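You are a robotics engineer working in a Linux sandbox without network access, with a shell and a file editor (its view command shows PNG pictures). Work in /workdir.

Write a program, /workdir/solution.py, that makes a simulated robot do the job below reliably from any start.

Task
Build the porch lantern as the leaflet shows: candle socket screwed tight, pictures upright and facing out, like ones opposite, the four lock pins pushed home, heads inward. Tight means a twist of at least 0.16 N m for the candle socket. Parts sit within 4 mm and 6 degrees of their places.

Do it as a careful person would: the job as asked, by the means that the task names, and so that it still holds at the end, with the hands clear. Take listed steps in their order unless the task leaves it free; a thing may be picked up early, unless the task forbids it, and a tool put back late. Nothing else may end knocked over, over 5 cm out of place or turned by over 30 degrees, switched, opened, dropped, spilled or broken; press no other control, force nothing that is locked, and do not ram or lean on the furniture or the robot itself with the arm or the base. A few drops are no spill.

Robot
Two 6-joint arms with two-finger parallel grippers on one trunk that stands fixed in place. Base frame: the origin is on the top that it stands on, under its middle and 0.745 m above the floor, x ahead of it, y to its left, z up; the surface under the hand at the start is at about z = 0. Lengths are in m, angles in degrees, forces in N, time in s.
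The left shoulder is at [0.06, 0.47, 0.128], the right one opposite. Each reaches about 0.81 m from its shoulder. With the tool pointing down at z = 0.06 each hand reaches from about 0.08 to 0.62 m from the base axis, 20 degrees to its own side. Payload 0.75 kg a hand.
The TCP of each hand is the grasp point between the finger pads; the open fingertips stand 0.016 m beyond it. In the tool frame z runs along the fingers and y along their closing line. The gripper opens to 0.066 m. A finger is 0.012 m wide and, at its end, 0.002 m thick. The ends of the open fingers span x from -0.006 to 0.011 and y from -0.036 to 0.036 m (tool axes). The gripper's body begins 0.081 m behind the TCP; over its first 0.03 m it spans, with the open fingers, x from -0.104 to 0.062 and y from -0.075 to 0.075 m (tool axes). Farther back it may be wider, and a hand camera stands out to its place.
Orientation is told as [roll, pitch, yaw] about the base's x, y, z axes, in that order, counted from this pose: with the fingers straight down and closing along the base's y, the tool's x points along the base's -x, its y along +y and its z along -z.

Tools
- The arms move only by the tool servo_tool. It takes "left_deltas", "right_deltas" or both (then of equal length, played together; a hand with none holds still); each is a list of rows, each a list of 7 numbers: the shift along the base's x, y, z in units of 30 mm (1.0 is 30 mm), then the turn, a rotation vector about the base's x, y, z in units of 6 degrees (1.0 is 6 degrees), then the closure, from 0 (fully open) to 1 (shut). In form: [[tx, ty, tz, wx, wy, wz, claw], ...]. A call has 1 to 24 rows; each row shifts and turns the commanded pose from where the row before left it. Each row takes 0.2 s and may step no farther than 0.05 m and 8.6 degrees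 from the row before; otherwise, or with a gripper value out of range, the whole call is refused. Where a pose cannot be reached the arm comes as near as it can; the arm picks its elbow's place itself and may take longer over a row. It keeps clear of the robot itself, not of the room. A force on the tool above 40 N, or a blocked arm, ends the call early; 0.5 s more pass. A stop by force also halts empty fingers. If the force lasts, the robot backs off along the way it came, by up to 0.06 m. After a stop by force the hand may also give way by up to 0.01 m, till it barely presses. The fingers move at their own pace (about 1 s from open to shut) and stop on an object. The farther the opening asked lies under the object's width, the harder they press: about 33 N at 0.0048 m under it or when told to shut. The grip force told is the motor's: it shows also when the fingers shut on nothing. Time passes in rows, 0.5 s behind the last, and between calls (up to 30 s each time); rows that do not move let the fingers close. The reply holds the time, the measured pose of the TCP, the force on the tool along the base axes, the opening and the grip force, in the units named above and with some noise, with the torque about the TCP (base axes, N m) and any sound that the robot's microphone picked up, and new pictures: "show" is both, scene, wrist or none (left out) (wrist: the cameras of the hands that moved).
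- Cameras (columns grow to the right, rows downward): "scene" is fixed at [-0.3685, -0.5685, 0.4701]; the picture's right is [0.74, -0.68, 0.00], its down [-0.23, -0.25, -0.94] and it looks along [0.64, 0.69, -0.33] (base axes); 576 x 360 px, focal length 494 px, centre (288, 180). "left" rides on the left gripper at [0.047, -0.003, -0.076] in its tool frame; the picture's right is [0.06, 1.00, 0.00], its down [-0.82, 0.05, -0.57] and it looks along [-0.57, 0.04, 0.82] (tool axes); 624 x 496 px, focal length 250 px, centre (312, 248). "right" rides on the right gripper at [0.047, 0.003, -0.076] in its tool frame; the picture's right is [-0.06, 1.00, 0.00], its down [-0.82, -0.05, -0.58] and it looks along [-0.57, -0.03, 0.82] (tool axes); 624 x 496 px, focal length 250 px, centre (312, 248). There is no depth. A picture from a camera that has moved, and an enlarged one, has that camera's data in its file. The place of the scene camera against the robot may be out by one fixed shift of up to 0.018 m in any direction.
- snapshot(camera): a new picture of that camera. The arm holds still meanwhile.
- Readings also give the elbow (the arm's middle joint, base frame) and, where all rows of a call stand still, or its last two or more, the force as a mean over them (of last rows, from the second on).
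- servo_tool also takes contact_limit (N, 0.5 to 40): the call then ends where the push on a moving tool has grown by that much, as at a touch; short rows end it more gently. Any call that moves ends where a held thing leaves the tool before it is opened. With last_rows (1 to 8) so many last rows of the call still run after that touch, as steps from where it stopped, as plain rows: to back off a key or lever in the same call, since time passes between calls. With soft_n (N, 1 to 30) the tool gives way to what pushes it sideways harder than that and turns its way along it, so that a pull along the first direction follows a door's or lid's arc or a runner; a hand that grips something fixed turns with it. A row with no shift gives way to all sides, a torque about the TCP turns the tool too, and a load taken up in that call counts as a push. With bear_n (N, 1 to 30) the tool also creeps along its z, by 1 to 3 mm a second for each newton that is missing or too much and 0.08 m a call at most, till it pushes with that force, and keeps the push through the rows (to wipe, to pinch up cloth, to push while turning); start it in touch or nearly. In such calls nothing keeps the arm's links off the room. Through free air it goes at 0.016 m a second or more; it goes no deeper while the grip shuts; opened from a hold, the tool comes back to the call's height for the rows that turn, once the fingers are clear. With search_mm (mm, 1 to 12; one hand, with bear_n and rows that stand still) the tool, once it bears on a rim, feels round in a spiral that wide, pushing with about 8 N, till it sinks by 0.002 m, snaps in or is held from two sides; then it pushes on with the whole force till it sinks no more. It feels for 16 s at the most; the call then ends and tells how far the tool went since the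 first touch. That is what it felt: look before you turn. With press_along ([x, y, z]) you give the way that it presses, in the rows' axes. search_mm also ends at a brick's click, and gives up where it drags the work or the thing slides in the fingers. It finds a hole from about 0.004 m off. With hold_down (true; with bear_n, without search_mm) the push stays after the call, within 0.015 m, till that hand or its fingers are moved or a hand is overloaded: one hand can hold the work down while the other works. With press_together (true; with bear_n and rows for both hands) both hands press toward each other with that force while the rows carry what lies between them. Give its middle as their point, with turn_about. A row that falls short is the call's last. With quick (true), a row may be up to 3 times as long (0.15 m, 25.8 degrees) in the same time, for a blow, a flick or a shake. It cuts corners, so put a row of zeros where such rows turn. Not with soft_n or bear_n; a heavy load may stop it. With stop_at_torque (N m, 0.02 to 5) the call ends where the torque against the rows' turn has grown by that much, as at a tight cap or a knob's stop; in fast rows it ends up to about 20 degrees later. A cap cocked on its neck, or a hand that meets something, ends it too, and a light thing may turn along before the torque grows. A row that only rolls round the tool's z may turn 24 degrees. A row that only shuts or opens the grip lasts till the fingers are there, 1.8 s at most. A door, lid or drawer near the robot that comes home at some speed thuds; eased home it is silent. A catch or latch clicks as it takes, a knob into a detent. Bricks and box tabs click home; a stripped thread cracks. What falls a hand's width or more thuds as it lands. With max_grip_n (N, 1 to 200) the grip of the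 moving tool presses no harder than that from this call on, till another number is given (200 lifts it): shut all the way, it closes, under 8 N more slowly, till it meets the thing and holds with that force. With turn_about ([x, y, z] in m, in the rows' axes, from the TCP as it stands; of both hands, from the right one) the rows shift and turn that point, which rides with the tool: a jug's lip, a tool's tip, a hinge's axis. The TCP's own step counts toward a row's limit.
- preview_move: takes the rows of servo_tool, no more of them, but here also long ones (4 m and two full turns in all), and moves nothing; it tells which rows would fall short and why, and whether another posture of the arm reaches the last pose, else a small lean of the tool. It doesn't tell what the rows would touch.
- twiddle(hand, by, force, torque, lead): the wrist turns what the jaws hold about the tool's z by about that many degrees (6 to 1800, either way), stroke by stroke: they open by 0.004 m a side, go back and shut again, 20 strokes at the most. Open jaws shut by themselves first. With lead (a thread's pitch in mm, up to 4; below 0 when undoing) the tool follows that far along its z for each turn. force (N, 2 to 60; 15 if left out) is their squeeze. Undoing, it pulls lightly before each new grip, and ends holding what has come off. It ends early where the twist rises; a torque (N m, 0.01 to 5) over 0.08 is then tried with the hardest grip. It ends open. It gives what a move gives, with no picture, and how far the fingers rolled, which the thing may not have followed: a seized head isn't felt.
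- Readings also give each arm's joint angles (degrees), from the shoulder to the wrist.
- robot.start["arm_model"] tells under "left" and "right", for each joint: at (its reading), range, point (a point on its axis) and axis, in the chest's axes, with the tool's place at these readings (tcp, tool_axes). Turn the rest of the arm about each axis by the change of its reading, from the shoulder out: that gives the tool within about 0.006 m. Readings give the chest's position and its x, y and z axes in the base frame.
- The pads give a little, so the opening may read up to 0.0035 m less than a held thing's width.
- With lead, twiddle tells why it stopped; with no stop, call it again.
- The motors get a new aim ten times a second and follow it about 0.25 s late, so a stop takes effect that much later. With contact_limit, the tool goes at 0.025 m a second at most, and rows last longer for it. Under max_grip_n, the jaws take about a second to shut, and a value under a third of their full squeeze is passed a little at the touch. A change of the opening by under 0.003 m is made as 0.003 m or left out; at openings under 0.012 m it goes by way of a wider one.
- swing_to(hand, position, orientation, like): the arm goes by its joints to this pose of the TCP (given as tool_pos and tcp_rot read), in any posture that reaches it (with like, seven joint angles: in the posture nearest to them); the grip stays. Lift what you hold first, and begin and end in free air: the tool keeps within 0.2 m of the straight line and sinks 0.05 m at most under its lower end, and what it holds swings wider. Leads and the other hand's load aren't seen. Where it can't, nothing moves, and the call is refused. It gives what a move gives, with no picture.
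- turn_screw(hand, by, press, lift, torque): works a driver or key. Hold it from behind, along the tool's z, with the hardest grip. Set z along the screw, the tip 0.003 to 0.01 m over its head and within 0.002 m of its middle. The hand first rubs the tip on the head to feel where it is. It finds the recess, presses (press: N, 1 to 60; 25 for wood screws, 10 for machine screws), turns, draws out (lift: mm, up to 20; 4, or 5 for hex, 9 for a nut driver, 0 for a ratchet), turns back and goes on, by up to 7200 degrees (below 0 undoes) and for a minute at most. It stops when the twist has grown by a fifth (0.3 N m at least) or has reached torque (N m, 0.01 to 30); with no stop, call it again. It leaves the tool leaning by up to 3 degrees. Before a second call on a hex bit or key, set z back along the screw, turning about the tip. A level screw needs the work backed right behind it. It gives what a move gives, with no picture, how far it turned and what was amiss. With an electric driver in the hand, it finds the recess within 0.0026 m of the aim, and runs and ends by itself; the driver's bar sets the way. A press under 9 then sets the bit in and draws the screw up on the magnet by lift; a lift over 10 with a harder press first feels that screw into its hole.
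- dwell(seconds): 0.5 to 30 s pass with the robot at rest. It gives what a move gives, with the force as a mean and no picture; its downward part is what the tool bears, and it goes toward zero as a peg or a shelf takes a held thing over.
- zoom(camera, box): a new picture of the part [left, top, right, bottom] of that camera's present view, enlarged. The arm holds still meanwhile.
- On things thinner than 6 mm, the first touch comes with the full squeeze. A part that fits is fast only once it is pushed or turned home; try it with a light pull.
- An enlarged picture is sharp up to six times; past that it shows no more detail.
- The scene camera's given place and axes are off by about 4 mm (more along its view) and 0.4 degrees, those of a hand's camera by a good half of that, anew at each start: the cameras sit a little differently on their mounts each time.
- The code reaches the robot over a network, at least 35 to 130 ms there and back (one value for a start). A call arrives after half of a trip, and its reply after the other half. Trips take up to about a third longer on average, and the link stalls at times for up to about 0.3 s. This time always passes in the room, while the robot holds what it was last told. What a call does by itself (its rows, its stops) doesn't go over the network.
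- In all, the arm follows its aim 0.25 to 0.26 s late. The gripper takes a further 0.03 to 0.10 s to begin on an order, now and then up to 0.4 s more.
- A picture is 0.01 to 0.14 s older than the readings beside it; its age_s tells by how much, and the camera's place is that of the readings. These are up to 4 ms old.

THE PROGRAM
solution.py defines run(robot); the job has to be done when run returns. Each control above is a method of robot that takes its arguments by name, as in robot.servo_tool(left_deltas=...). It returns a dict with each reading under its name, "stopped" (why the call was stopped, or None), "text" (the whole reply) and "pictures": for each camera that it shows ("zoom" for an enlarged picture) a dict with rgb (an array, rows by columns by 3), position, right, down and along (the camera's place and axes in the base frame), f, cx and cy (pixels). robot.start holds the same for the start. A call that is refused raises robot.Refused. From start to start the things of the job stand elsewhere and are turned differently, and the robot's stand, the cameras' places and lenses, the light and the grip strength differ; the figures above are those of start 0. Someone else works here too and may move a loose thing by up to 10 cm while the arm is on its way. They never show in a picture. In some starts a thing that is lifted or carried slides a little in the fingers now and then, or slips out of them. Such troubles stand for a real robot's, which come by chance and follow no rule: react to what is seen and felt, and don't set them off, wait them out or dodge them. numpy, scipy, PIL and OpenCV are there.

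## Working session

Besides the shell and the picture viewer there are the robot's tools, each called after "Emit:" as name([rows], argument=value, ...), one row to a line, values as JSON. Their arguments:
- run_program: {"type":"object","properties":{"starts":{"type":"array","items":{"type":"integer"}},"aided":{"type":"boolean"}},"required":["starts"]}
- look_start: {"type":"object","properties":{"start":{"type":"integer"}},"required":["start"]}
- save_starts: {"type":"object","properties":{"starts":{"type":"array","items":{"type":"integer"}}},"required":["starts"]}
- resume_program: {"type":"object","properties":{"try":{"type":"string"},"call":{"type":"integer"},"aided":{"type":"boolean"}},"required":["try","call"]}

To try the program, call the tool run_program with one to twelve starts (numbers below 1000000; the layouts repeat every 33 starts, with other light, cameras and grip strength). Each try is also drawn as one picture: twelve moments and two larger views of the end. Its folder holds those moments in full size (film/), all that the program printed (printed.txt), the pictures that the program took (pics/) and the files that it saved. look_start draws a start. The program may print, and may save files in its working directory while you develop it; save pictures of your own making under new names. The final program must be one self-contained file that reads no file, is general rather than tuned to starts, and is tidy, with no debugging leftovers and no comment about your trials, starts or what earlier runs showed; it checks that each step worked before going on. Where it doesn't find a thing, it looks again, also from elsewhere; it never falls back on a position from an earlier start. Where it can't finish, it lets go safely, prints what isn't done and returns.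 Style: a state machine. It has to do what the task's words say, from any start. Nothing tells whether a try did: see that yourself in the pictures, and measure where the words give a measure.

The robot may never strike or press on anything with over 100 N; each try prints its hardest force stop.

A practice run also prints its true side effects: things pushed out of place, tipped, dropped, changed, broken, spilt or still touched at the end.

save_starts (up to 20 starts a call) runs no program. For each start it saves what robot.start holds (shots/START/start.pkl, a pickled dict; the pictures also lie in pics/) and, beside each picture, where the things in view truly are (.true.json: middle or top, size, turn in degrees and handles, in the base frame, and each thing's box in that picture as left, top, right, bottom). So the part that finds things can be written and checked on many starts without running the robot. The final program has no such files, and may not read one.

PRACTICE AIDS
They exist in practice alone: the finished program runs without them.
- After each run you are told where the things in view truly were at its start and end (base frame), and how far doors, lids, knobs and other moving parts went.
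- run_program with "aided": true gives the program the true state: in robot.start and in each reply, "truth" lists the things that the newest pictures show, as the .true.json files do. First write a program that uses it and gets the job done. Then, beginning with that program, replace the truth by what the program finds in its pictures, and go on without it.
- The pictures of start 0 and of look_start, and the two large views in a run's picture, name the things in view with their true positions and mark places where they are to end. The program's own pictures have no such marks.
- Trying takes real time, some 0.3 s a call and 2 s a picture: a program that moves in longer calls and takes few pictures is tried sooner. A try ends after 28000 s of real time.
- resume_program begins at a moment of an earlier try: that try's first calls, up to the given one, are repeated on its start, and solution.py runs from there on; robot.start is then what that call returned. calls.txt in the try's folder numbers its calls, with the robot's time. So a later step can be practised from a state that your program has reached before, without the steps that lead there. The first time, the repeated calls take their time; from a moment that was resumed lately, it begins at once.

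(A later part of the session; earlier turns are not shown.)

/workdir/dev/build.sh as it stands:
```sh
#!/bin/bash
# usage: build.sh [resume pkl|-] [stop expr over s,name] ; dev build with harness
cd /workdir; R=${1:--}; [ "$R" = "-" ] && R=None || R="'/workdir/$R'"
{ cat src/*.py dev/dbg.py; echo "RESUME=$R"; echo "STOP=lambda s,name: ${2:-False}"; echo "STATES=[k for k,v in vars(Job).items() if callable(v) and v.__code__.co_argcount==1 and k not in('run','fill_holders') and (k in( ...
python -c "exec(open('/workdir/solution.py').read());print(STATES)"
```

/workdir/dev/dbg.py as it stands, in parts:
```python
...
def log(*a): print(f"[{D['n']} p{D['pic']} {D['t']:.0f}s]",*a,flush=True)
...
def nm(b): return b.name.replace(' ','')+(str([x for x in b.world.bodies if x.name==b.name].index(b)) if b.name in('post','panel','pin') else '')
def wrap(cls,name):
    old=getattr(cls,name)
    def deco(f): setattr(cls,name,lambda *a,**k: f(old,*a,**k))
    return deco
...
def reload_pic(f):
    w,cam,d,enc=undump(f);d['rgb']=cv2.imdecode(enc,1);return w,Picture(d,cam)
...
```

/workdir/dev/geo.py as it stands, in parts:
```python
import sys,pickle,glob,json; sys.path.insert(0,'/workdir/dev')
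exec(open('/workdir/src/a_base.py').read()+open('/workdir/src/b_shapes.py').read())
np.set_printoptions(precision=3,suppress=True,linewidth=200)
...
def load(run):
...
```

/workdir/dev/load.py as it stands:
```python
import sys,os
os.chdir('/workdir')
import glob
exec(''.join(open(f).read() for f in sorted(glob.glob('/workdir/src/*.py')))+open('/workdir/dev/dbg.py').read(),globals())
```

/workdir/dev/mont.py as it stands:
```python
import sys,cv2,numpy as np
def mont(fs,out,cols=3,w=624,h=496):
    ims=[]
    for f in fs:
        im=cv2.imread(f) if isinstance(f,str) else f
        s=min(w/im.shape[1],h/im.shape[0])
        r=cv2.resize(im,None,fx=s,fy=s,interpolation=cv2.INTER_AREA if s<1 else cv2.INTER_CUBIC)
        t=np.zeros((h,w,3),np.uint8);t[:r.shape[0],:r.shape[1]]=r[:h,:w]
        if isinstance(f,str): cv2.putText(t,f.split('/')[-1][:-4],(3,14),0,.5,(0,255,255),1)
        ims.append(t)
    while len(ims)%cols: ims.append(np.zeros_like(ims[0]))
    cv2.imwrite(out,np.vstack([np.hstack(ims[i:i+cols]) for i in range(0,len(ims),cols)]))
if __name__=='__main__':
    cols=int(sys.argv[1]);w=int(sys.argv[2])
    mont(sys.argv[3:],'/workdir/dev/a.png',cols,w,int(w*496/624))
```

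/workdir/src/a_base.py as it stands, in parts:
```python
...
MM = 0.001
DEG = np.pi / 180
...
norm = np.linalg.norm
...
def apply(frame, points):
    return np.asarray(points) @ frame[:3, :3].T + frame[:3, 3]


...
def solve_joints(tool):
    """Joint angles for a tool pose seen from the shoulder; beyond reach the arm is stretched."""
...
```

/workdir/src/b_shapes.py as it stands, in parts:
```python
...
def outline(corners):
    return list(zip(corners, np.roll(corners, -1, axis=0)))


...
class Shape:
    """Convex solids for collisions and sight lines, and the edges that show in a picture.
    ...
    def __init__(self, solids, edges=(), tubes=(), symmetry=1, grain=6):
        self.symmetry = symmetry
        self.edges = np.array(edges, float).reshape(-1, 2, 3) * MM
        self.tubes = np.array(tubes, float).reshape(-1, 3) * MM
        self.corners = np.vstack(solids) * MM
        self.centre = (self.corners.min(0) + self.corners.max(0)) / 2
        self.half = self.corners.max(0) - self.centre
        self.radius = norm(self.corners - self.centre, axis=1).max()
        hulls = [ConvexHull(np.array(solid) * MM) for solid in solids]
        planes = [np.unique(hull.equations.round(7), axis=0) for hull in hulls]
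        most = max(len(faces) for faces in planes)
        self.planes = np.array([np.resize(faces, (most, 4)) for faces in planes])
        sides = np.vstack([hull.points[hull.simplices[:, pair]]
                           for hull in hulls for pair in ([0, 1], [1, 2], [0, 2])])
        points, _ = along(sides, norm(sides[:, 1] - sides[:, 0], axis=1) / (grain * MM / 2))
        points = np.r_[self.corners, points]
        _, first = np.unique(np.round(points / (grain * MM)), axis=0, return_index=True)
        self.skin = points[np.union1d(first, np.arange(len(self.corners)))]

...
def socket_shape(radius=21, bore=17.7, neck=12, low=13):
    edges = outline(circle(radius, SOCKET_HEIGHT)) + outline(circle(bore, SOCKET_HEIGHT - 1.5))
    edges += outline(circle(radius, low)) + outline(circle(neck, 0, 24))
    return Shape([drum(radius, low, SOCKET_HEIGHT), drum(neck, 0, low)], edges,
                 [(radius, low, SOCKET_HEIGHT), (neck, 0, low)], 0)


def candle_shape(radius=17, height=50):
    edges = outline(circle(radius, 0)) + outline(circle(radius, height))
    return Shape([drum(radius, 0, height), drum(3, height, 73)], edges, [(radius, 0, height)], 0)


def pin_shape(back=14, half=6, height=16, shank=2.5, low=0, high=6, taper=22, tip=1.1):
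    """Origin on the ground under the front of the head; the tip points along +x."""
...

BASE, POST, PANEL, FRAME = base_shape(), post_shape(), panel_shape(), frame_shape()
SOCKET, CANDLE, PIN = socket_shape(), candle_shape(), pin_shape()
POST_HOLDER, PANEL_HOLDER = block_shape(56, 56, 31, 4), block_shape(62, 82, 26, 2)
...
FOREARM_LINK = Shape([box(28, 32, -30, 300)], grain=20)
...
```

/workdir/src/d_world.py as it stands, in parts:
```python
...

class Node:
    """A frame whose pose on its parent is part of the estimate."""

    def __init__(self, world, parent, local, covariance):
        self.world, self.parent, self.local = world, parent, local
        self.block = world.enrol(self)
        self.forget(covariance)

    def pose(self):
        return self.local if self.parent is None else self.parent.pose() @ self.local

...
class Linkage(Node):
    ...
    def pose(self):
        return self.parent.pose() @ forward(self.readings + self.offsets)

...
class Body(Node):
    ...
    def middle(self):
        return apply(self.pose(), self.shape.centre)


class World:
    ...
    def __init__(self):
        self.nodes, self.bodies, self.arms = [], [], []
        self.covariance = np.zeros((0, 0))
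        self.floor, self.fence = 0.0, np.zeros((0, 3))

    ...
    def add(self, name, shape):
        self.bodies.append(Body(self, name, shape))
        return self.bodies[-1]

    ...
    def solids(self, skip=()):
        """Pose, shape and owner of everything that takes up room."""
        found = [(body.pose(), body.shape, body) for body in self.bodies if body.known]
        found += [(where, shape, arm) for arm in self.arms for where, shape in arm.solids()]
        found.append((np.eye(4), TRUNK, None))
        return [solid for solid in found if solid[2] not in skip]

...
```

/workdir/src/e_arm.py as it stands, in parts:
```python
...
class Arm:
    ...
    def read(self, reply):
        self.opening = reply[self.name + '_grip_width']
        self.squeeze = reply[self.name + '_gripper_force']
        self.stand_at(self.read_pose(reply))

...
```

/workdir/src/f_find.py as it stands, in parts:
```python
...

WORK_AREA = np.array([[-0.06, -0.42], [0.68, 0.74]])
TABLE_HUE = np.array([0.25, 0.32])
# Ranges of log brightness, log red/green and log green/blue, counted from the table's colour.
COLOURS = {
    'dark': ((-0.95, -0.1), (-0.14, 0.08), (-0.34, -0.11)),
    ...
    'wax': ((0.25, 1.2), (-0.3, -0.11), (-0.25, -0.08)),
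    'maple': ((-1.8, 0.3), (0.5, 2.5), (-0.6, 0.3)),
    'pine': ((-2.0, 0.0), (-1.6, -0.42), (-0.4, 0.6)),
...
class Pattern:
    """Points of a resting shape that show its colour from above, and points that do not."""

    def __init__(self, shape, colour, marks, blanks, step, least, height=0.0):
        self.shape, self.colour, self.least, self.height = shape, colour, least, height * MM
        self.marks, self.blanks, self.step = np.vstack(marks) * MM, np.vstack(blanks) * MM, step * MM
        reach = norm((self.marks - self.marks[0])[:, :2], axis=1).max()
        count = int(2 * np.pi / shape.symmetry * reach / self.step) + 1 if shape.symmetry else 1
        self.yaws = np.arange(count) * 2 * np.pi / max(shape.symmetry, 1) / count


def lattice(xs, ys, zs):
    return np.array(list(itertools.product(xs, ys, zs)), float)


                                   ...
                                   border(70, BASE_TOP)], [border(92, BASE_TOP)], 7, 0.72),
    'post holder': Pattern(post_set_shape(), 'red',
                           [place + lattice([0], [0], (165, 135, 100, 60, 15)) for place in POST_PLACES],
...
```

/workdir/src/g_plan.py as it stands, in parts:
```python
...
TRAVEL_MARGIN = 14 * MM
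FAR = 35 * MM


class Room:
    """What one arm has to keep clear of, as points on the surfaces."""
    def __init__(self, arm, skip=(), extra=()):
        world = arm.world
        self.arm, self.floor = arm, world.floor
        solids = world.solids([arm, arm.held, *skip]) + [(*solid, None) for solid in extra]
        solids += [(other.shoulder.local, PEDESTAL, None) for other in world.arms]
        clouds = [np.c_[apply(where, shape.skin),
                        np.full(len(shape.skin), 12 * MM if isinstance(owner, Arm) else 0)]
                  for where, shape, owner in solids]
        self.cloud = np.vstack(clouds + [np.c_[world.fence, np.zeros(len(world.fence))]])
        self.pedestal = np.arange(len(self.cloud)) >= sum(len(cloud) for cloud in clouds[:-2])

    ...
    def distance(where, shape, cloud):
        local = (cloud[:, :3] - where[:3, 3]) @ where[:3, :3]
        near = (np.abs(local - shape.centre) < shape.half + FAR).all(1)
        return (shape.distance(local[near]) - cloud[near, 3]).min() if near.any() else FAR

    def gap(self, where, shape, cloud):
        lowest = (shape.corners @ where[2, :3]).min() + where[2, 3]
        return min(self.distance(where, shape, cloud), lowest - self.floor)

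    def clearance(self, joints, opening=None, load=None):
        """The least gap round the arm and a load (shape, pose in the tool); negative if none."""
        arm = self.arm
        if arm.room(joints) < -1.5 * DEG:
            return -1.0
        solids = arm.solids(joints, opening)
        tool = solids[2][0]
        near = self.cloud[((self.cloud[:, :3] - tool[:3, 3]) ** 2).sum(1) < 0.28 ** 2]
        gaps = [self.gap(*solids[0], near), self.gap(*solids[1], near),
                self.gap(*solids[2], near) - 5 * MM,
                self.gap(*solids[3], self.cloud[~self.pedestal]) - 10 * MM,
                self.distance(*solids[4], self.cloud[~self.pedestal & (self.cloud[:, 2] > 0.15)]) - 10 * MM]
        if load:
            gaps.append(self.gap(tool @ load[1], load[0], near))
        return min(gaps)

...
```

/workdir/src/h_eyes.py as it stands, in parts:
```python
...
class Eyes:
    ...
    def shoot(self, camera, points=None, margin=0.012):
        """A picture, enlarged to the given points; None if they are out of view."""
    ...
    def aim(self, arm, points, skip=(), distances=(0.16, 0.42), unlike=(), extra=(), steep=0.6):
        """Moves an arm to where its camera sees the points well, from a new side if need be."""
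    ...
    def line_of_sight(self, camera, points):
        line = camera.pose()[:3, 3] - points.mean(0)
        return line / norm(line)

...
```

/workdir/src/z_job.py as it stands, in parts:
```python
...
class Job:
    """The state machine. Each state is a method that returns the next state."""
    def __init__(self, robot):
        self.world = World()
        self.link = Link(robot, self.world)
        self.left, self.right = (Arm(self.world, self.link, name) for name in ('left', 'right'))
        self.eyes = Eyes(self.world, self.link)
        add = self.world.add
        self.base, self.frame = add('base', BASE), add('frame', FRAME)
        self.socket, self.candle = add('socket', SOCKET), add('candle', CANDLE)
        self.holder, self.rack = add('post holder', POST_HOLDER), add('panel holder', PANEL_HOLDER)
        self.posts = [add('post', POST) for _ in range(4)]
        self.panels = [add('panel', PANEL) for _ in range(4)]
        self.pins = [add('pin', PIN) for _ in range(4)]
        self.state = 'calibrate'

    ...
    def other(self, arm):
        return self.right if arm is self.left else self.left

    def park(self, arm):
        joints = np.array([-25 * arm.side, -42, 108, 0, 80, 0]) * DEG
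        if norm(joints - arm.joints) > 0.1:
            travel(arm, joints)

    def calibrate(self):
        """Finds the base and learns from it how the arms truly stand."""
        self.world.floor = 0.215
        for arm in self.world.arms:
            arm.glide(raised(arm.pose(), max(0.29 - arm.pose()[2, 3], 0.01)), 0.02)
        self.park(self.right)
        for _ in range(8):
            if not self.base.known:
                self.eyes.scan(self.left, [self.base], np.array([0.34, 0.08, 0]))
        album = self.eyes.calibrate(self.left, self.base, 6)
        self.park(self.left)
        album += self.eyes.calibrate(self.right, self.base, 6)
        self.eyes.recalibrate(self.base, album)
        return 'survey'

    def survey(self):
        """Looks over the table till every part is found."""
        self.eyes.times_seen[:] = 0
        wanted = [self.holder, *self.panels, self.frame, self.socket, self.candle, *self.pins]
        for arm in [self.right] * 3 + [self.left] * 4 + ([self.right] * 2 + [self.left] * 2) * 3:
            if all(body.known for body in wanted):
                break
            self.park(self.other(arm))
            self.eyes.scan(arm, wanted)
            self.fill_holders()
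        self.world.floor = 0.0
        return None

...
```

```bash
cd /workdir && python - <<'E'
def sub(p,a,b,c=1):
    s=open(p).read();assert a in s,(p,a);open(p,'w').write(s.replace(a,b,c))
sub('src/b_shapes.py','''BASE, POST, PANEL, FRAME =''','''def on_leaflet(across, up):
    """Points of the leaflet, which leans back from the middle of its lower edge."""
    return np.array([(v * np.sin(30.5 * DEG), u, v * np.cos(30.5 * DEG)) for v in up for u in across])


def leaflet_shape(half=212, height=306):
    sheet = on_leaflet((-half, half), (0, height))
    return Shape([np.r_[sheet, sheet + (4, 0, 0)]], outline(sheet[[0, 1, 3, 2]]), grain=20)


BASE, POST, PANEL, FRAME =''')
sub('src/b_shapes.py',"SOCKET, CANDLE, PIN = socket_shape(), candle_shape(), pin_shape()","SOCKET, CANDLE, PIN, LEAFLET = socket_shape(), candle_shape(), pin_shape(), leaflet_shape()")
sub('src/b_shapes.py','''        points = np.r_[self.corners, points]
''','''        faces = [np.array([(a, b, 1 - a - b) for a in shares for b in shares if a + b < 1]) @ triangle
                 for hull in hulls for triangle in hull.points[hull.simplices]
                 for shares in [np.arange(0.1, 1, min(0.02 / np.ptp(triangle, axis=0).max(), 1))]]
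        points = np.vstack([self.corners, points, *faces])
''')
sub('src/f_find.py',"""    'maple':""","""    'paper': ((0.05, 1.3), (-0.42, -0.13), (-0.48, -0.16)),
    'maple':""")
sub('src/f_find.py','''    def __init__(self, shape, colour, marks, blanks, step, least, height=0.0):''','''    def __init__(self, shape, colour, marks, blanks, step, least, height=0.0, yaws=None):''')
sub('src/f_find.py','''        self.yaws = np.arange(count) * 2 * np.pi / max(shape.symmetry, 1) / count''','''        self.yaws = np.arange(count) * 2 * np.pi / max(shape.symmetry, 1) / count if yaws is None else yaws''')
sub('src/f_find.py','''    'post holder': Pattern''','''    'leaflet': Pattern(LEAFLET, 'paper', [on_leaflet((0, -100, 100, -200, 200), (10, 50, 130, 200, 290))],
                       [lattice([-14], np.arange(-200, 201, 50), [0]), on_leaflet((-228, 228), (0, 15, 30))],
                       10, 0.5, yaws=np.arange(-24, 25, 3) * DEG),
    'post holder': Pattern''')
sub('src/f_find.py',"WORK_AREA = np.array([[-0.06, -0.42], [0.68, 0.74]])\n","")
sub('src/d_world.py',"class Node:","""WORK_AREA = np.array([[-0.06, -0.42], [0.68, 0.74]])


class Node:""")
sub('src/d_world.py',"self.floor, self.fence = 0.0, np.zeros((0, 3))","self.floor, self.area = 0.0, WORK_AREA.copy()")
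sub('src/g_plan.py','''        self.arm, self.floor = arm, world.floor
''','''        self.arm, self.floor, self.area = arm, world.floor, world.area
''')
sub('src/g_plan.py',"np.vstack(clouds + [np.c_[world.fence, np.zeros(len(world.fence))]])","np.vstack(clouds)")
sub('src/g_plan.py','''        lowest = (shape.corners @ where[2, :3]).min() + where[2, 3]
        return min(self.distance(where, shape, cloud), lowest - self.floor)
''','''        """The gap to the things, to the floor and to what may stand outside the work area."""
        corners = apply(where, shape.corners)
        inside = np.minimum(corners[:, :2] - self.area[0], self.area[1] - corners[:, :2]).min(1)
        return min(self.distance(where, shape, cloud), corners[:, 2].min() - self.floor,
                   np.maximum(inside + TRAVEL_MARGIN, corners[:, 2] - OUTSIDE_HEIGHT).min())
''')
sub('src/g_plan.py',"FAR = 35 * MM\n","FAR = 35 * MM\nOUTSIDE_HEIGHT = 0.27\n")
sub('src/g_plan.py',"self.gap(*solids[3], self.cloud[~self.pedestal]) - 10 * MM,","self.distance(*solids[3], self.cloud[~self.pedestal]) - 10 * MM,\n                apply(solids[3][0], FOREARM_LINK.corners)[:, 2].min() - self.floor - 10 * MM,")
sub('src/z_job.py',"        self.posts = ","        self.leaflet = add('leaflet', LEAFLET)\n        self.posts = ")
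sub('src/z_job.py',"self.world.floor = 0.215","self.world.floor, self.world.area[1, 0] = 0.215, 0.52")
sub('src/z_job.py',"wanted = [self.holder,","wanted = [self.leaflet, self.holder,")
sub('src/z_job.py',"self.world.floor = 0.0","self.world.floor, self.world.area = 0.0, WORK_AREA")
E
cat > dev/extra.py <<'E'
def gather(s):
    for arm,body,dist in [(s.right,s.socket,(.12,.2)),(s.right,s.panels[0],(.2,.3)),(s.left,s.candle,(.13,.22)),(s.left,s.pins[2],(.12,.18)),(s.left,s.posts[3],(.18,.28)),(s.left,s.frame,(.2,.28)),(s.left,s.base,(.2,.28))]:
        s.park(s.other(arm));unlike=[]
        for k,steep in enumerate((.9,.55,.3,.45,.7)):
            pts=apply(body.pose(),body.shape.skin[::3])
            log('gather',nm(body),s.eyes.aim(arm,pts,[body],dist,unlike,steep=steep));unlike.append(s.eyes.line_of_sight(arm.camera,pts))
            s.eyes.shoot(arm.camera,pts)
Job.gather=gather
@wrap(Job,'survey')
def _(old,s): old(s);return 'gather' if norm(s.base.middle()[:2]-(.323,.031))<.012 else None
E
dev/build.sh
```

```text
['calibrate', 'survey']
```

Emit:
run_program(starts=[0,1,2,3])

```text
start 0: the program ran to its end; ended at 460 s after 214 calls; force stops 0; side effects: none; picture: runs/018_start0/film.png
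truly, at the start (base frame, m): lantern base middle [0.323, 0.031, 0.021], turned -172.0 degrees; battery candle middle [0.212, 0.184, 0.037], turned -67.0 degrees; grooved post middle [0.375, 0.288, 0.105], turned -97.0 degrees; grooved post middle [0.439, 0.279, 0.105], turned -7.0 degrees; lock pin middle [0.278, 0.213, 0.008], turned -67.0 degrees; grooved post middle [0.367, 0.223, 0.105], turned -97.0 degrees; lock pin middle [0.135, -0.042, 0.008], turned -109.0 degrees; grooved post middle [0.431, 0.215, 0.105], turned -7.0 degrees; lock pin middle [0.498, 0.079, 0.008], turned -117.0 degrees; maple panel middle [0.253, -0.234, 0.078], turned -73.0 degrees; pine panel middle [0.288, -0.223, 0.078], turned -73.0 degrees; maple panel middle [0.379, -0.196, 0.078], turned -73.0 degrees; pine panel middle [0.33, -0.211, 0.078], turned -73.0 degrees; lantern frame middle [0.376, 0.449, 0.022], turned 135.0 degrees; candle socket middle [0.563, -0.222, 0.015], turned 157.0 degrees; panel holder middle [0.313, -0.216, 0.013], turned -73.0 degrees
truly, at the end (base frame, m): lantern base middle [0.323, 0.031, 0.021], turned -172.0 degrees; battery candle middle [0.212, 0.184, 0.037], turned -67.0 degrees; grooved post middle [0.375, 0.288, 0.105], turned -97.0 degrees; grooved post middle [0.439, 0.279, 0.105], turned -7.0 degrees; lock pin middle [0.278, 0.213, 0.008], turned -67.0 degrees; grooved post middle [0.367, 0.223, 0.105], turned -97.0 degrees; lock pin middle [0.135, -0.042, 0.008], turned -109.0 degrees; grooved post middle [0.431, 0.215, 0.105], turned -7.0 degrees; lock pin middle [0.498, 0.079, 0.008], turned -117.0 degrees; maple panel middle [0.253, -0.234, 0.078], turned -73.0 degrees; pine panel middle [0.288, -0.223, 0.078], turned -73.0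 degrees; maple panel middle [0.379, -0.196, 0.078], turned -73.0 degrees; pine panel middle [0.33, -0.211, 0.078], turned -73.0 degrees; lantern frame middle [0.376, 0.449, 0.022], turned 135.0 degrees; candle socket middle [0.563, -0.222, 0.015], turned 157.0 degrees; post holder middle [0.403, 0.251, 0.016], turned -97.0 degrees
 s1.4 BAD 1.4
[121 p65 226s] left fit pin3 94 0.01 s0.2 BAD 0.1
[124 p66 234s] o066 right z1.0 base 78 0.80 s1.4 1.4|leaflet 64 0.78 s1.4 0.8|frame 34 0.77 s2.0 1.2|panelholder 58 0.64 s0.7 1.6|post0 57 0.65 s4.3 1.6|post1 47 0.75 s1.5 0.4|post2 27 0.83 s1.2 0.4|post3 43 0.80 s1.2 0.3|panel0 86 0.85 s3.5 1.1|panel1 88 0.77 s3.3 0.5|panel2 86 0.68 s0.4 0.1|panel3 90 0.75 s1.9 1.1|postholder 26 0.48 s0.3 BAD 0.1|socket 55 0.75 s3.5 0.9|pin0 18 0.68 s1.3 0.5|pin2 13 0.60 s0.3 0.1
[126 p68 234s] right fit pin3 49 0.72 s0.7 1.5
[128 p68 241s] gather socket True
[131 p69 250s] gather socket True
[134 p70 257s] gather socket True
[137 p71 264s] gather socket True
[139 p72 267s] gather socket True
[141 p73 272s] gather panel0 True
[144 p74 281s] gather panel0 True
[146 p75 285s] gather panel0 True
[149 p76 295s] gather panel0 True
[151 p77 297s] gather panel0 True
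[156 p78 310s] gather candle True
[159 p79 318s] gather candle True
[164 p80 332s] gather candle True
[169 p81 340s] gather candle True
[173 p81 351s] gather candle True
[177 p82 360s] gather pin2 True
[181 p83 369s] gather pin2 True
[184 p84 377s] gather pin2 True
[187 p85 386s] gather pin2 True
[190 p86 395s] gather pin2 True
[192 p87 401s] gather post3 True
[196 p88 414s] gather post3 True
[199 p89 421s] gather post3 True
[202 p90 431s] gather post3 True
[205 p91 439s] gather post3 True
[207 p92 444s] gather frame True
[209 p93 449s] gather frame True
[214 p94 460s] gather frame True
[214 p94 460s] gather frame False
[214 p94 460s] gather frame False
[214 p94 460s] gather base False
[214 p94 460s] gather base False
[214 p94 460s] gather base False
[214 p94 460s] gather base False
[214 p94 460s] gather base False
[214 p94 460s] left off [ 0.49  0.26 -0.6  -1.89 -0.68 -4.8 ] sh [ 0.6  4.3  2.6  0.   0.3 -0. ] cam [-0.8 -0.   0.5 -0.1 -0.1 -0.1]
[214 p94 460s] right off [-1.95 -0.31 -0.19  6.65 -1.31  2.1 ] sh [ 1.4 -5.8  1.5  0.3  0.4 -0. ] cam [ 2.3 -3.  -2.5  0.1  0.2  0.1]
[214 p94 460s] base [330  31  21] 8; frame [383 453  22] 135; socket [ 570 -223   15] 1; candle [219 186  37] 2; postholder [410 254  16] -7; panelholder [ 319 -217   13] 106; leaflet [639  51 133] -0; post0 [375 225 107] -7; post1 [439 218 106] -9; post2 [447 282 105] -8; post3 [381 290 105] -5; panel0 [ 386 -196   77] 107; panel1 [ 294 -223   78] 107; panel2 [ 337 -210   77] 107; panel3 [ 260 -236   78] 107; pin0 [142 -42   8] 71; pin1 [155 310   8] 58; pin2 [285 214   7] 112; pin3 [504  77   8] 64
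[214 p94 460s] real 499 cpu 95

start 1: the program ran to its end; ended at 173 s after 81 calls; force stops 0; side effects: none; picture: runs/018_start1/film.png
truly, at the start (base frame, m): lantern base middle [0.319, 0.095, 0.021], turned 90.0 degrees; battery candle middle [0.152, 0.033, 0.037], turned 161.0 degrees; grooved post middle [0.428, 0.342, 0.105], turned -122.0 degrees; lock pin middle [0.177, 0.243, 0.008], turned 1.0 degrees; grooved post middle [0.484, 0.308, 0.105], turned -32.0 degrees; lock pin middle [0.203, 0.315, 0.008], turned 103.0 degrees; grooved post middle [0.394, 0.286, 0.105], turned -122.0 degrees; lock pin middle [0.331, 0.375, 0.008], turned -100.0 degrees; grooved post middle [0.45, 0.252, 0.105], turned -32.0 degrees; lock pin middle [0.193, 0.42, 0.008], turned 95.0 degrees; maple panel middle [0.264, -0.223, 0.078], turned -60.0 degrees; pine panel middle [0.296, -0.205, 0.078], turned -60.0 degrees; maple panel middle [0.378, -0.157, 0.078], turned -60.0 degrees; pine panel middle [0.334, -0.182, 0.078], turned -60.0 degrees; lantern frame middle [0.512, 0.486, 0.022], turned -87.0 degrees; candle socket middle [0.514, 0.085, 0.015], turned -65.0 degrees
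truly, at the end (base frame, m): lantern base middle [0.319, 0.095, 0.021], turned 90.0 degrees; battery candle middle [0.152, 0.033, 0.037], turned 161.0 degrees; grooved post middle [0.428, 0.342, 0.105], turned -122.0 degrees; lock pin middle [0.177, 0.243, 0.008], turned 1.0 degrees; grooved post middle [0.484, 0.308, 0.105], turned -32.0 degrees; lock pin middle [0.203, 0.315, 0.008], turned 103.0 degrees; grooved post middle [0.394, 0.286, 0.105], turned -122.0 degrees; lock pin middle [0.331, 0.375, 0.008], turned -100.0 degrees; grooved post middle [0.45, 0.252, 0.105], turned -32.0 degrees; lock pin middle [0.193, 0.42, 0.008], turned 95.0 degrees; maple panel middle [0.264, -0.223, 0.078], turned -60.0 degrees; pine panel middle [0.296, -0.205, 0.078], turned -60.0 degrees; maple panel middle [0.378, -0.157, 0.078], turned -60.0 degrees; pine panel middle [0.334, -0.182, 0.078], turned -60.0 degrees; lantern frame middle [0.512, 0.486, 0.022], turned -87.0 degrees; candle socket middle [0.514, 0.085, 0.015], turned -65.0 degrees
 284 0.94 s0.9 0.8
[48 p13 132s] right fit base 307 0.90 s1.9 1.4
[48 p13 132s] == survey real 107 cpu 6
[51 p14 142s] o014 right z1.0 base 79 0.75 s0.6 0.7
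[51 p14 142s] right fit leaflet 65 0.76 s4.1 25.4
[52 p15 142s] right fit panel0 149 0.98 s1.2 1.5
[53 p16 142s] right fit panel1 163 0.89 s1.9 4.3
[55 p18 142s] right fit panel2 147 0.45 s0.8 BAD 2.1
[56 p19 142s] right fit panel2 135 0.28 s1.2 BAD 1.8
[57 p20 142s] right fit socket 92 0.92 s2.5 9.1
[58 p21 142s] right fit candle 132 0.58 s5.5 13.8
[59 p22 142s] right fit pin0 106 0.24 s2.7 BAD 1.7
[60 p23 142s] right fit pin0 84 0.35 s4.1 BAD 5.7
[61 p24 142s] right fit pin0 90 0.65 s1.7 1.8
[62 p25 142s] right fit pin1 104 0.71 s1.5 2.4
[63 p26 142s] right fit pin2 89 0.70 s1.5 1.7
[65 p27 152s] o027 right z1.0 base 109 0.82 s2.2 1.3|leaflet 38 0.77 s7.9 BAD 8.7|panel0 48 0.46 s1.4 BAD 3.4|socket 62 0.65 s2.0 1.0
[65 p27 152s] right fit postholder 209 0.72 s2.8 17.2
[66 p28 152s] right fit panel2 153 0.82 s3.8 7.6
[67 p29 152s] right fit frame 81 0.67 s1.3 6.1
[68 p30 152s] right fit candle 120 0.60 s3.2 7.9
[72 p32 158s] o032 right z1.0 base 107 0.77 s0.8 0.6|leaflet 80 0.80 s5.4 4.2|frame 11 0.79 s2.3 1.8|post0 15 0.76 s0.9 0.6|panel0 114 0.75 s1.9 1.9|panel1 100 0.72 s1.6 0.8|panel2 84 0.89 s3.6 4.8|postholder 25 0.56 s1.1 0.5|candle 50 0.72 s0.9 0.4|socket 58 0.62 s3.2 0.8|pin0 17 0.70 s0.1 0.1|pin1 19 0.67 s0.5 0.1|pin2 17 0.69 s0.2 0.1
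[73 p33 158s] right fit panel3 143 0.94 s1.9 3.2
[80 p36 172s] o036 left z1.0 leaflet 39 0.16 s0.7 BAD 1.1|frame 146 0.72 s2.5 3.0|post0 21 0.81 s2.3 1.8|post1 91 0.50 s1.6 1.3|post2 63 0.46 s1.7 BAD 1.3|postholder 55 0.68 s3.2 1.2
[81 p37 172s] left fit pin3 123 0.69 s1.2 1.5
[81 p37 172s] left off [-0.52  0.38 -0.24  2.25 -0.    0.86] sh [-3.4 -1.6 -0.2  0.1 -0.2  0. ] cam [ 0.2 -0.1  1.7  0.1  0.1  0.1]
[81 p37 172s] right off [ 0.85  0.06 -0.6  -2.26  0.62 -1.69] sh [-0.   2.  -0.8 -0.2  0.1  0. ] cam [-0.2 -0.7 -0.3  0.   0.2  0.1]
[81 p37 172s] base [318  96  21] 0; frame [511 489  22] 94; socket [514  86  15] 0; candle [151  34  37] -0; postholder [439 300  15] 58; panelholder [ 317 -195   13] 120; leaflet [668 125 131] -4; post0 [449 255 105] 57; post1 [484 310 105] 60; post2 [428 344 105] 58; post3 [394 289 105] 58; panel0 [ 296 -204   77] 120; panel1 [ 379 -156   78] 120; panel2 [ 264 -232   77] 120; panel3 [ 332 -183   77] 120; pin0 [202 316   8] -77; pin1 [176 244   8] -179; pin2 [192 420   8] -85; pin3 [330 376   8] 80
[81 p37 172s] real 165 cpu 16

start 2: the program ran to its end; ended at 298 s after 129 calls; force stops 0; side effects: none; picture: runs/018_start2/film.png
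truly, at the start (base frame, m): lantern base middle [0.434, 0.019, 0.021], turned -98.0 degrees; battery candle middle [0.535, -0.224, 0.037], turned 20.0 degrees; grooved post middle [0.385, 0.298, 0.105], turned -98.0 degrees; lock pin middle [0.203, 0.435, 0.008], turned -24.0 degrees; grooved post middle [0.45, 0.289, 0.105], turned -8.0 degrees; lock pin middle [0.5, 0.15, 0.008], turned -167.0 degrees; grooved post middle [0.376, 0.234, 0.105], turned -98.0 degrees; lock pin middle [0.235, 0.032, 0.008], turned -23.0 degrees; grooved post middle [0.44, 0.224, 0.105], turned -8.0 degrees; lock pin middle [0.12, -0.023, 0.008], turned -45.0 degrees; maple panel middle [0.312, -0.184, 0.078], turned -83.0 degrees; pine panel middle [0.348, -0.179, 0.078], turned -83.0 degrees; maple panel middle [0.443, -0.167, 0.078], turned -83.0 degrees; pine panel middle [0.392, -0.173, 0.078], turned -83.0 degrees; lantern frame middle [0.341, 0.436, 0.022], turned 11.0 degrees; candle socket middle [0.277, 0.156, 0.015], turned -42.0 degrees
truly, at the end (base frame, m): lantern base middle [0.434, 0.019, 0.021], turned -98.0 degrees; battery candle middle [0.535, -0.224, 0.037], turned 20.0 degrees; grooved post middle [0.385, 0.298, 0.105], turned -98.0 degrees; lock pin middle [0.203, 0.435, 0.008], turned -24.0 degrees; grooved post middle [0.45, 0.289, 0.105], turned -8.0 degrees; lock pin middle [0.5, 0.15, 0.008], turned -167.0 degrees; grooved post middle [0.376, 0.234, 0.105], turned -98.0 degrees; lock pin middle [0.235, 0.032, 0.008], turned -23.0 degrees; grooved post middle [0.44, 0.224, 0.105], turned -8.0 degrees; lock pin middle [0.12, -0.023, 0.008], turned -45.0 degrees; maple panel middle [0.312, -0.184, 0.078], turned -83.0 degrees; pine panel middle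 [0.348, -0.179, 0.078], turned -83.0 degrees; maple panel middle [0.443, -0.167, 0.078], turned -83.0 degrees; pine panel middle [0.392, -0.173, 0.078], turned -83.0 degrees; lantern frame middle [0.341, 0.436, 0.022], turned 11.0 degrees; candle socket middle [0.277, 0.156, 0.015], turned -42.0 degrees
|socket 52 0.80 s0.8 0.3|pin0 26 0.76 s0.4 0.1|pin2 28 0.80 s0.7 0.2
[108 p53 252s] o053 left z1.0 base 128 0.69 s1.4 0.8|leaflet 15 0.93 s1.7 1.0|panelholder 51 0.58 s0.6 0.2|post0 67 0.63 s2.2 0.5|post1 109 0.54 s3.1 1.0|post2 36 0.83 s0.9 0.3|post3 85 0.55 s1.6 0.4|panel0 17 0.73 s0.1 0.0|panel1 55 0.54 s1.6 0.6|panel2 12 0.70 s0.5 0.1|panel3 25 0.66 s1.2 0.2|postholder 33 0.77 s2.7 0.4|pin0 20 0.65 s0.5 0.2|pin3 16 0.60 s0.6 0.1
[109 p54 252s] left fit candle 80 0.41 s3.8 BAD 19.4
[110 p55 252s] left fit candle 45 0.33 s1.1 BAD 3.5
[113 p56 261s] o056 left z1.0 leaflet 83 0.16 s2.0 BAD 3.0|frame 104 0.76 s0.7 0.2|pin1 26 0.74 s0.9 0.2
[116 p57 270s] o057 right z1.0 base 39 0.67 s0.7 1.2|leaflet 37 0.24 s4.3 BAD 5.0|frame 19 0.70 s0.7 0.5|panelholder 41 0.66 s1.8 0.8|post0 56 0.58 s1.8 1.0|post1 45 0.52 s2.4 0.9|post2 44 0.64 s1.2 0.3|post3 57 0.64 s1.2 0.3|panel0 64 0.87 s1.8 0.7|panel1 49 0.63 s1.1 0.4|panel2 49 0.84 s0.2 0.1|panel3 48 0.74 s1.0 0.3|postholder 25 0.41 s0.2 BAD 0.0|socket 27 0.21 s1.3 BAD 0.3|pin3 12 0.44 s0.1 BAD 0.1
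[117 p58 270s] right fit candle 81 0.56 s2.1 3.8
[121 p60 278s] o060 right z1.0 panelholder 63 0.73 s0.6 0.5|panel0 111 0.81 s0.5 0.1|panel2 100 0.75 s0.8 0.1|panel3 23 0.81 s1.1 0.2
[126 p61 293s] o061 left z1.0 pin2 16 0.47 s0.9 BAD 2.0
[128 p62 297s] o062 left z1.0 base 41 0.72 s0.5 0.8|leaflet 81 0.50 s2.6 1.2|frame 51 0.79 s1.1 0.4|panelholder 15 0.61 s1.2 0.5|post0 66 0.57 s1.6 0.2|post1 102 0.63 s2.0 0.4|post2 40 0.62 s0.8 0.2|post3 24 0.69 s1.7 0.5|panel0 42 0.52 s1.3 0.4|panel1 35 0.53 s1.2 0.2|panel2 44 0.59 s1.0 0.4|panel3 41 0.47 s0.9 BAD 0.1|postholder 12 0.74 s0.6 0.1|pin3 19 0.57 s0.6 0.2
[129 p63 297s] left fit candle 76 0.51 s2.1 2.1
[129 p63 297s] left off [-0.02  0.13  0.11 -0.83 -1.91  0.86] sh [ 0.7  2.3 -0.5 -0.2 -0.1 -0. ] cam [-0.1  3.9  0.8  0.1  0.1  0.1]
[129 p63 297s] right off [-0.74  0.1  -0.96  1.21  0.94 -2.37] sh [ 1.7 -0.1  1.5  0.1  0.5 -0. ] cam [-0.6  0.6 -3.7 -0.   0.   0. ]
[129 p63 297s] base [439  18  21] 82; frame [347 437  22] 11; socket [283 156  15] 1; candle ???; postholder [419 261  16] 82; panelholder [ 378 -177   13] 97; leaflet [715 535 132] -0; post0 [447 224 105] 82; post1 [456 289 105] 83; post2 [392 298 105] 82; post3 [383 234 105] 82; panel0 [ 316 -184   78] 97; panel1 [ 448 -168   77] 97; panel2 [ 353 -180   78] 97; panel3 [ 396 -174   78] 97; pin0 [240  32   8] 156; pin1 [210 436   8] 155; pin2 [125 -22   8] 135; pin3 [506 149   8] 13
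[129 p63 297s] real 284 cpu 27

start 3: the program ran to its end; ended at 168 s after 76 calls; force stops 0; side effects: none; picture: runs/018_start3/film.png
truly, at the start (base frame, m): lantern base middle [0.454, 0.06, 0.021], turned -40.0 degrees; battery candle middle [0.17, -0.096, 0.037], turned 78.0 degrees; grooved post middle [0.419, 0.368, 0.105], turned -86.0 degrees; lock pin middle [0.253, 0.249, 0.008], turned 77.0 degrees; grooved post middle [0.484, 0.373, 0.105], turned 4.0 degrees; lock pin middle [0.3, 0.126, 0.008], turned -146.0 degrees; grooved post middle [0.424, 0.303, 0.105], turned -86.0 degrees; lock pin middle [0.231, 0.339, 0.008], turned 157.0 degrees; grooved post middle [0.488, 0.308, 0.105], turned 4.0 degrees; maple panel middle [0.354, -0.145, 0.078], turned -108.0 degrees; pine panel middle [0.389, -0.156, 0.078], turned -108.0 degrees; maple panel middle [0.48, -0.185, 0.078], turned -108.0 degrees; pine panel middle [0.431, -0.169, 0.078], turned -108.0 degrees; lantern frame middle [0.407, 0.531, 0.022], turned 137.0 degrees; candle socket middle [0.261, -0.015, 0.015], turned -4.0 degrees; panel holder middle [0.413, -0.164, 0.013], turned -108.0 degrees
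truly, at the end (base frame, m): lantern base middle [0.454, 0.06, 0.021], turned -40.0 degrees; battery candle middle [0.17, -0.096, 0.037], turned 78.0 degrees; grooved post middle [0.419, 0.368, 0.105], turned -86.0 degrees; lock pin middle [0.253, 0.249, 0.008], turned 77.0 degrees; grooved post middle [0.484, 0.373, 0.105], turned 4.0 degrees; lock pin middle [0.3, 0.126, 0.008], turned -146.0 degrees; grooved post middle [0.424, 0.303, 0.105], turned -86.0 degrees; lock pin middle [0.231, 0.339, 0.008], turned 157.0 degrees; grooved post middle [0.488, 0.308, 0.105], turned 4.0 degrees; maple panel middle [0.354, -0.145, 0.078], turned -108.0 degrees; pine panel middle [0.389, -0.156, 0.078], turned -108.0 degrees; maple panel middle [0.48, -0.185, 0.078], turned -108.0 degrees; pine panel middle [0.431, -0.169, 0.078], turned -108.0 degrees; lantern frame middle [0.407, 0.531, 0.022], turned 137.0 degrees; candle socket middle [0.261, -0.015, 0.015], turned -4.0 degrees; leaflet middle [0.683, 0.098, 0.133], turned -90.0 degrees
tholder 37 0.50 s0.9 BAD 0.2|candle 51 0.76 s2.1 1.0|socket 51 0.76 s0.9 0.3|pin0 17 0.69 s0.1 0.0|pin1 19 0.66 s0.7 0.4|pin2 20 0.56 s0.4 0.1|pin3 15 0.80 s1.5 0.7
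[64 p28 144s] o028 right z1.0 base 21 0.85 s0.3 0.4|frame 41 0.85 s0.5 0.2|post0 32 0.70 s1.7 0.8|post3 36 0.51 s1.2 0.3|panel0 20 0.02 s0.6 BAD 0.5|panel1 32 0.57 s1.6 3.6|panel2 61 0.76 s0.9 0.5|postholder 18 0.59 s1.0 0.5|candle 55 0.80 s1.6 0.6|socket 58 0.53 s1.5 0.4|pin0 17 0.69 s0.3 0.1|pin1 16 0.54 s0.1 BAD 0.0|pin2 16 0.44 s0.4 BAD 0.1|pin3 16 0.55 s0.2 BAD 0.0
[65 p29 144s] right fit panel3 51 0.26 s2.2 BAD 9.0
[66 p30 144s] right fit panel3 51 0.25 s1.1 BAD 6.8
[69 p31 154s] o031 left z1.0 base 16 0.82 s0.4 0.7|frame 100 0.90 s1.4 1.4|post0 69 0.68 s1.2 0.3|post1 65 0.87 s3.1 0.8|post2 41 0.83 s1.4 0.3|post3 55 0.65 s1.5 0.4|postholder 30 0.62 s1.0 0.3|socket 48 0.75 s2.2 1.1|pin0 22 0.70 s1.9 1.3|pin1 28 0.66 s0.5 0.1|pin2 22 0.78 s1.4 0.7|pin3 22 0.64 s1.2 0.6
[71 p32 159s] o032 left z1.0 frame 101 0.84 s2.3 2.1|post0 45 0.69 s1.8 0.5|post1 58 0.67 s2.8 0.4|post2 54 0.86 s0.9 0.2|post3 42 0.64 s0.9 0.3|postholder 66 0.88 s2.8 1.0|pin0 25 0.76 s0.4 0.1|pin1 26 0.79 s0.9 0.3|pin2 20 0.85 s0.5 0.2
[73 p33 164s] o033 left z1.0 base 22 0.87 s0.8 0.7|frame 155 0.76 s1.7 1.0|post0 53 0.71 s1.6 0.6|post1 59 0.76 s1.0 0.4|post2 46 0.74 s1.2 0.2|post3 37 0.82 s0.7 0.2|postholder 37 0.97 s0.9 0.2
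[75 p34 168s] o034 left z1.0 base 103 0.82 s1.3 0.6|post1 11 0.71 s2.1 0.9|panel0 139 0.39 s1.2 BAD 0.6|panel1 123 0.70 s2.5 1.0|panel2 97 0.75 s2.6 1.1|postholder 27 0.85 s0.8 0.1
[75 p34 168s] left fit leaflet 82 0.48 s5.3 32.8
[75 p34 168s] left fit leaflet 124 0.78 s3.5 16.3
[76 p35 168s] left fit panel3 162 0.92 s1.4 1.8
[76 p35 168s] left off [ 1.13 -0.   -0.1  -1.46  0.03  2.06] sh [-1.3 -0.4  0.9 -0.1  0.2  0. ] cam [ 0.3  0.8 -1.8  0.1 -0.  -0. ]
[76 p35 168s] right off [ 2.06  0.45 -0.57 -4.66 -1.27  3.46] sh [ 2.3 -0.2  2.9 -0.3  0.1  0. ] cam [ 3.  -1.3 -0.7  0.   0.1  0.1]
[76 p35 168s] base [458  63  21] 51; frame [405 534  22] 138; socket [265 -15  15] 0; candle [175 -98  37] 1; postholder [454 341  16] 5; panelholder [ 416 -162   13] 73; leaflet [671 102 132] 0; post0 [424 306 106] 5; post1 [489 311 105] 4; post2 [484 376 105] 7; post3 [419 371 106] 5; panel0 [ 388 -151   77] 73; panel1 [ 437 -169   78] 73; panel2 [ 487 -184   78] 73; panel3 [ 361 -144   77] 73; pin0 [254 250   8] -102; pin1 [156 198   8] 34; pin2 [231 339   8] -22; pin3 [302 126   8] 34
[76 p35 168s] real 169 cpu 16
```

```bash
cd /workdir && python dev/mont.py 7 280 $(for k in $(seq 68 94); do printf "runs/018_start0/o%03d.jpg " $k; done)
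```

```text
(no output)
```

View /workdir/dev/a.png

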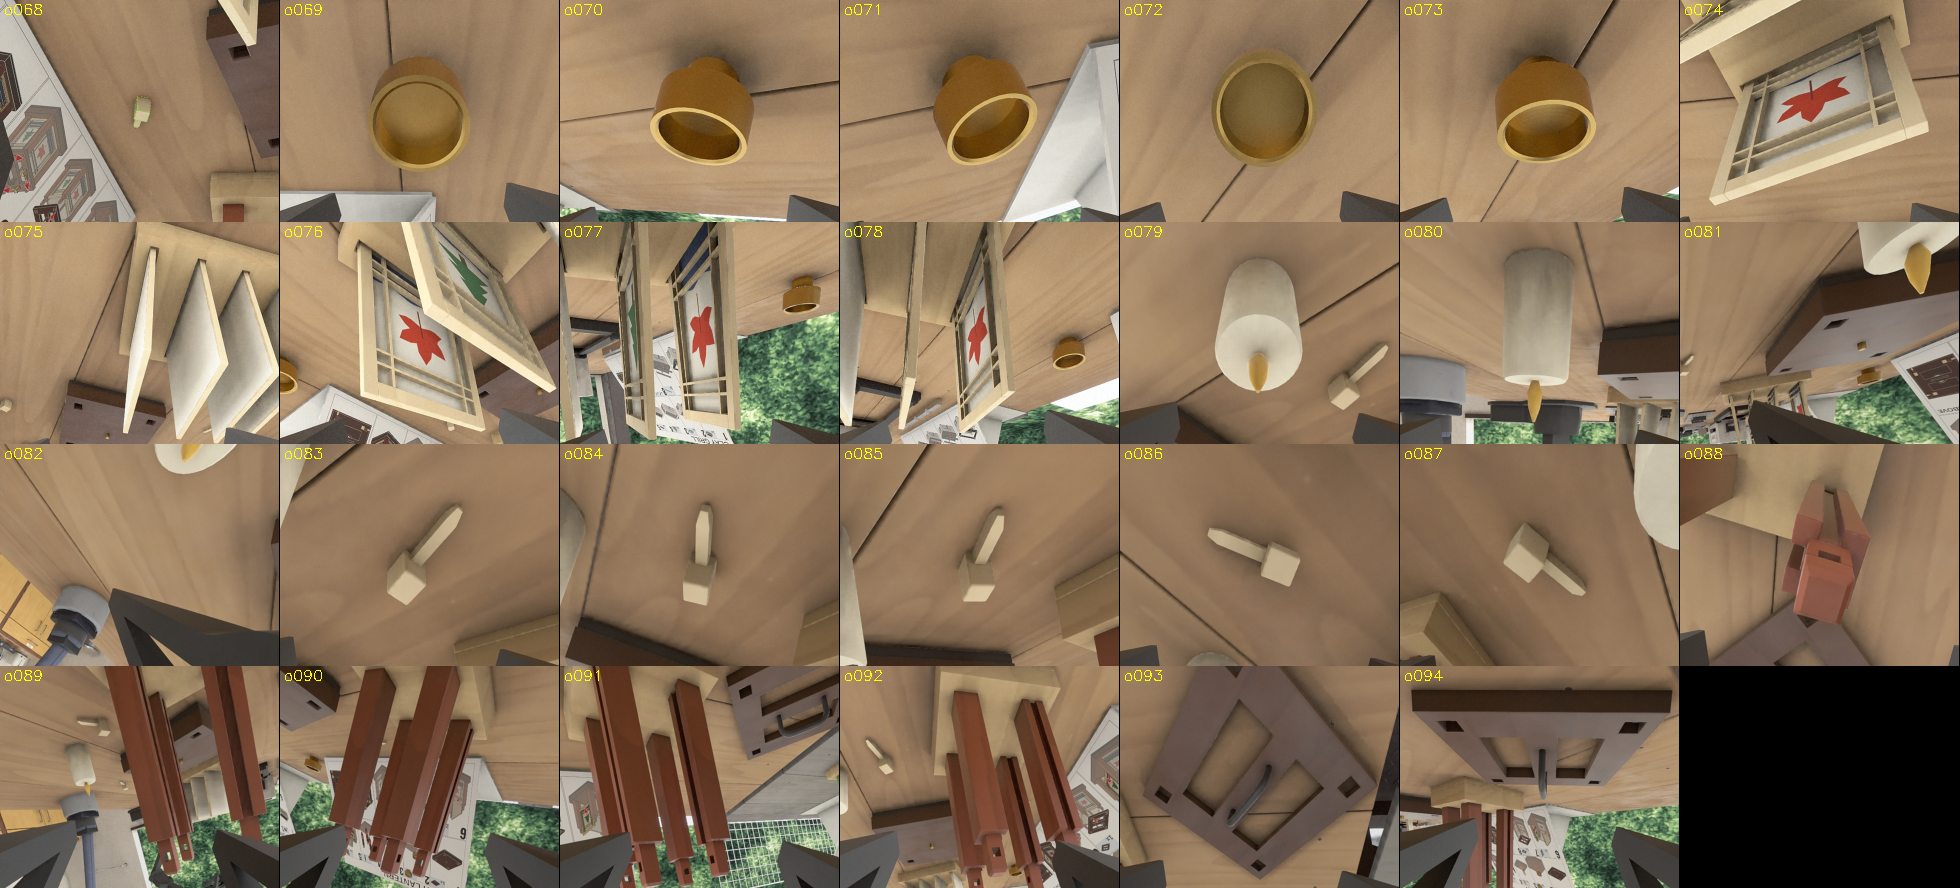

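```bash
cd /workdir && sed -n '160,174p;208,216p' runs/018_start0/calls.txt | cut -c1-330; cat > dev/t.py <<'E'
exec(open('/workdir/dev/load.py').read())
for k in (79,80,81,82,83,93,94):
    w,p=reload_pic(f'runs/018_start0/w{k:03d}.pkl');a=w.arms[0];print(k,a.joints/DEG,solve_joints(a.command)/DEG,a.pose()[:3,3],Room(a).clearance(a.joints))
E
python dev/t.py
```

```text
160 318.3 s zoom
161 324.1 s servo_tool
162 325.8 s servo_tool
163 328.0 s servo_tool
164 331.8 s servo_tool
165 331.8 s zoom
166 337.2 s servo_tool
167 337.9 s servo_tool
168 338.9 s servo_tool
169 339.6 s servo_tool
170 341.5 s servo_tool
171 343.1 s servo_tool
172 349.1 s servo_tool
173 350.9 s servo_tool
174 350.9 s zoom
208 443.6 s zoom
209 448.6 s servo_tool
210 448.6 s zoom
211 452.5 s servo_tool
212 457.8 s servo_tool
213 459.4 s servo_tool
214 460.1 s servo_tool
79 [-66.99  -8.05 129.    17.35  44.96 -34.84] [-67.32  -7.6  129.06  17.43  44.94 -34.96] [0.23 0.18 0.09] 0.021642590911265337
80 [-10.78   4.83 142.97 -67.97  75.67 152.26] [-10.8    4.82 143.59 -68.37  75.35 152.46] [0.24 0.26 0.09] 0.023681731737256424
81 [-81.22 -36.85 161.07 -42.51   3.04  63.16] [-93.98 -26.78 162.09  25.88  27.77 -34.69] [0.1  0.2  0.12] -1.0
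82 [-46.05   6.89 109.9  -35.37  91.4   97.4 ] [-44.5    5.82 109.14 -30.56  85.35 100.97] [0.18 0.18 0.15] 0.025
83 [-58.24  -7.1  131.36  20.08  37.71 -32.17] [-57.87  -5.16 129.57  21.24  39.14 -32.39] [0.27 0.21 0.08] 0.015668146019199043
93 [ 13.59 -26.09 125.35 -14.58  67.79  32.5 ] [ 13.74 -26.35 125.78 -14.54  67.27  32.53] [0.33 0.49 0.19] 0.025
94 [ 57.29  -0.31 144.39 -59.16  77.57 150.74] [ 57.63  -0.1  144.87 -59.1   77.68 151.01] [0.3  0.54 0.1 ] 0.019264077900244415
```

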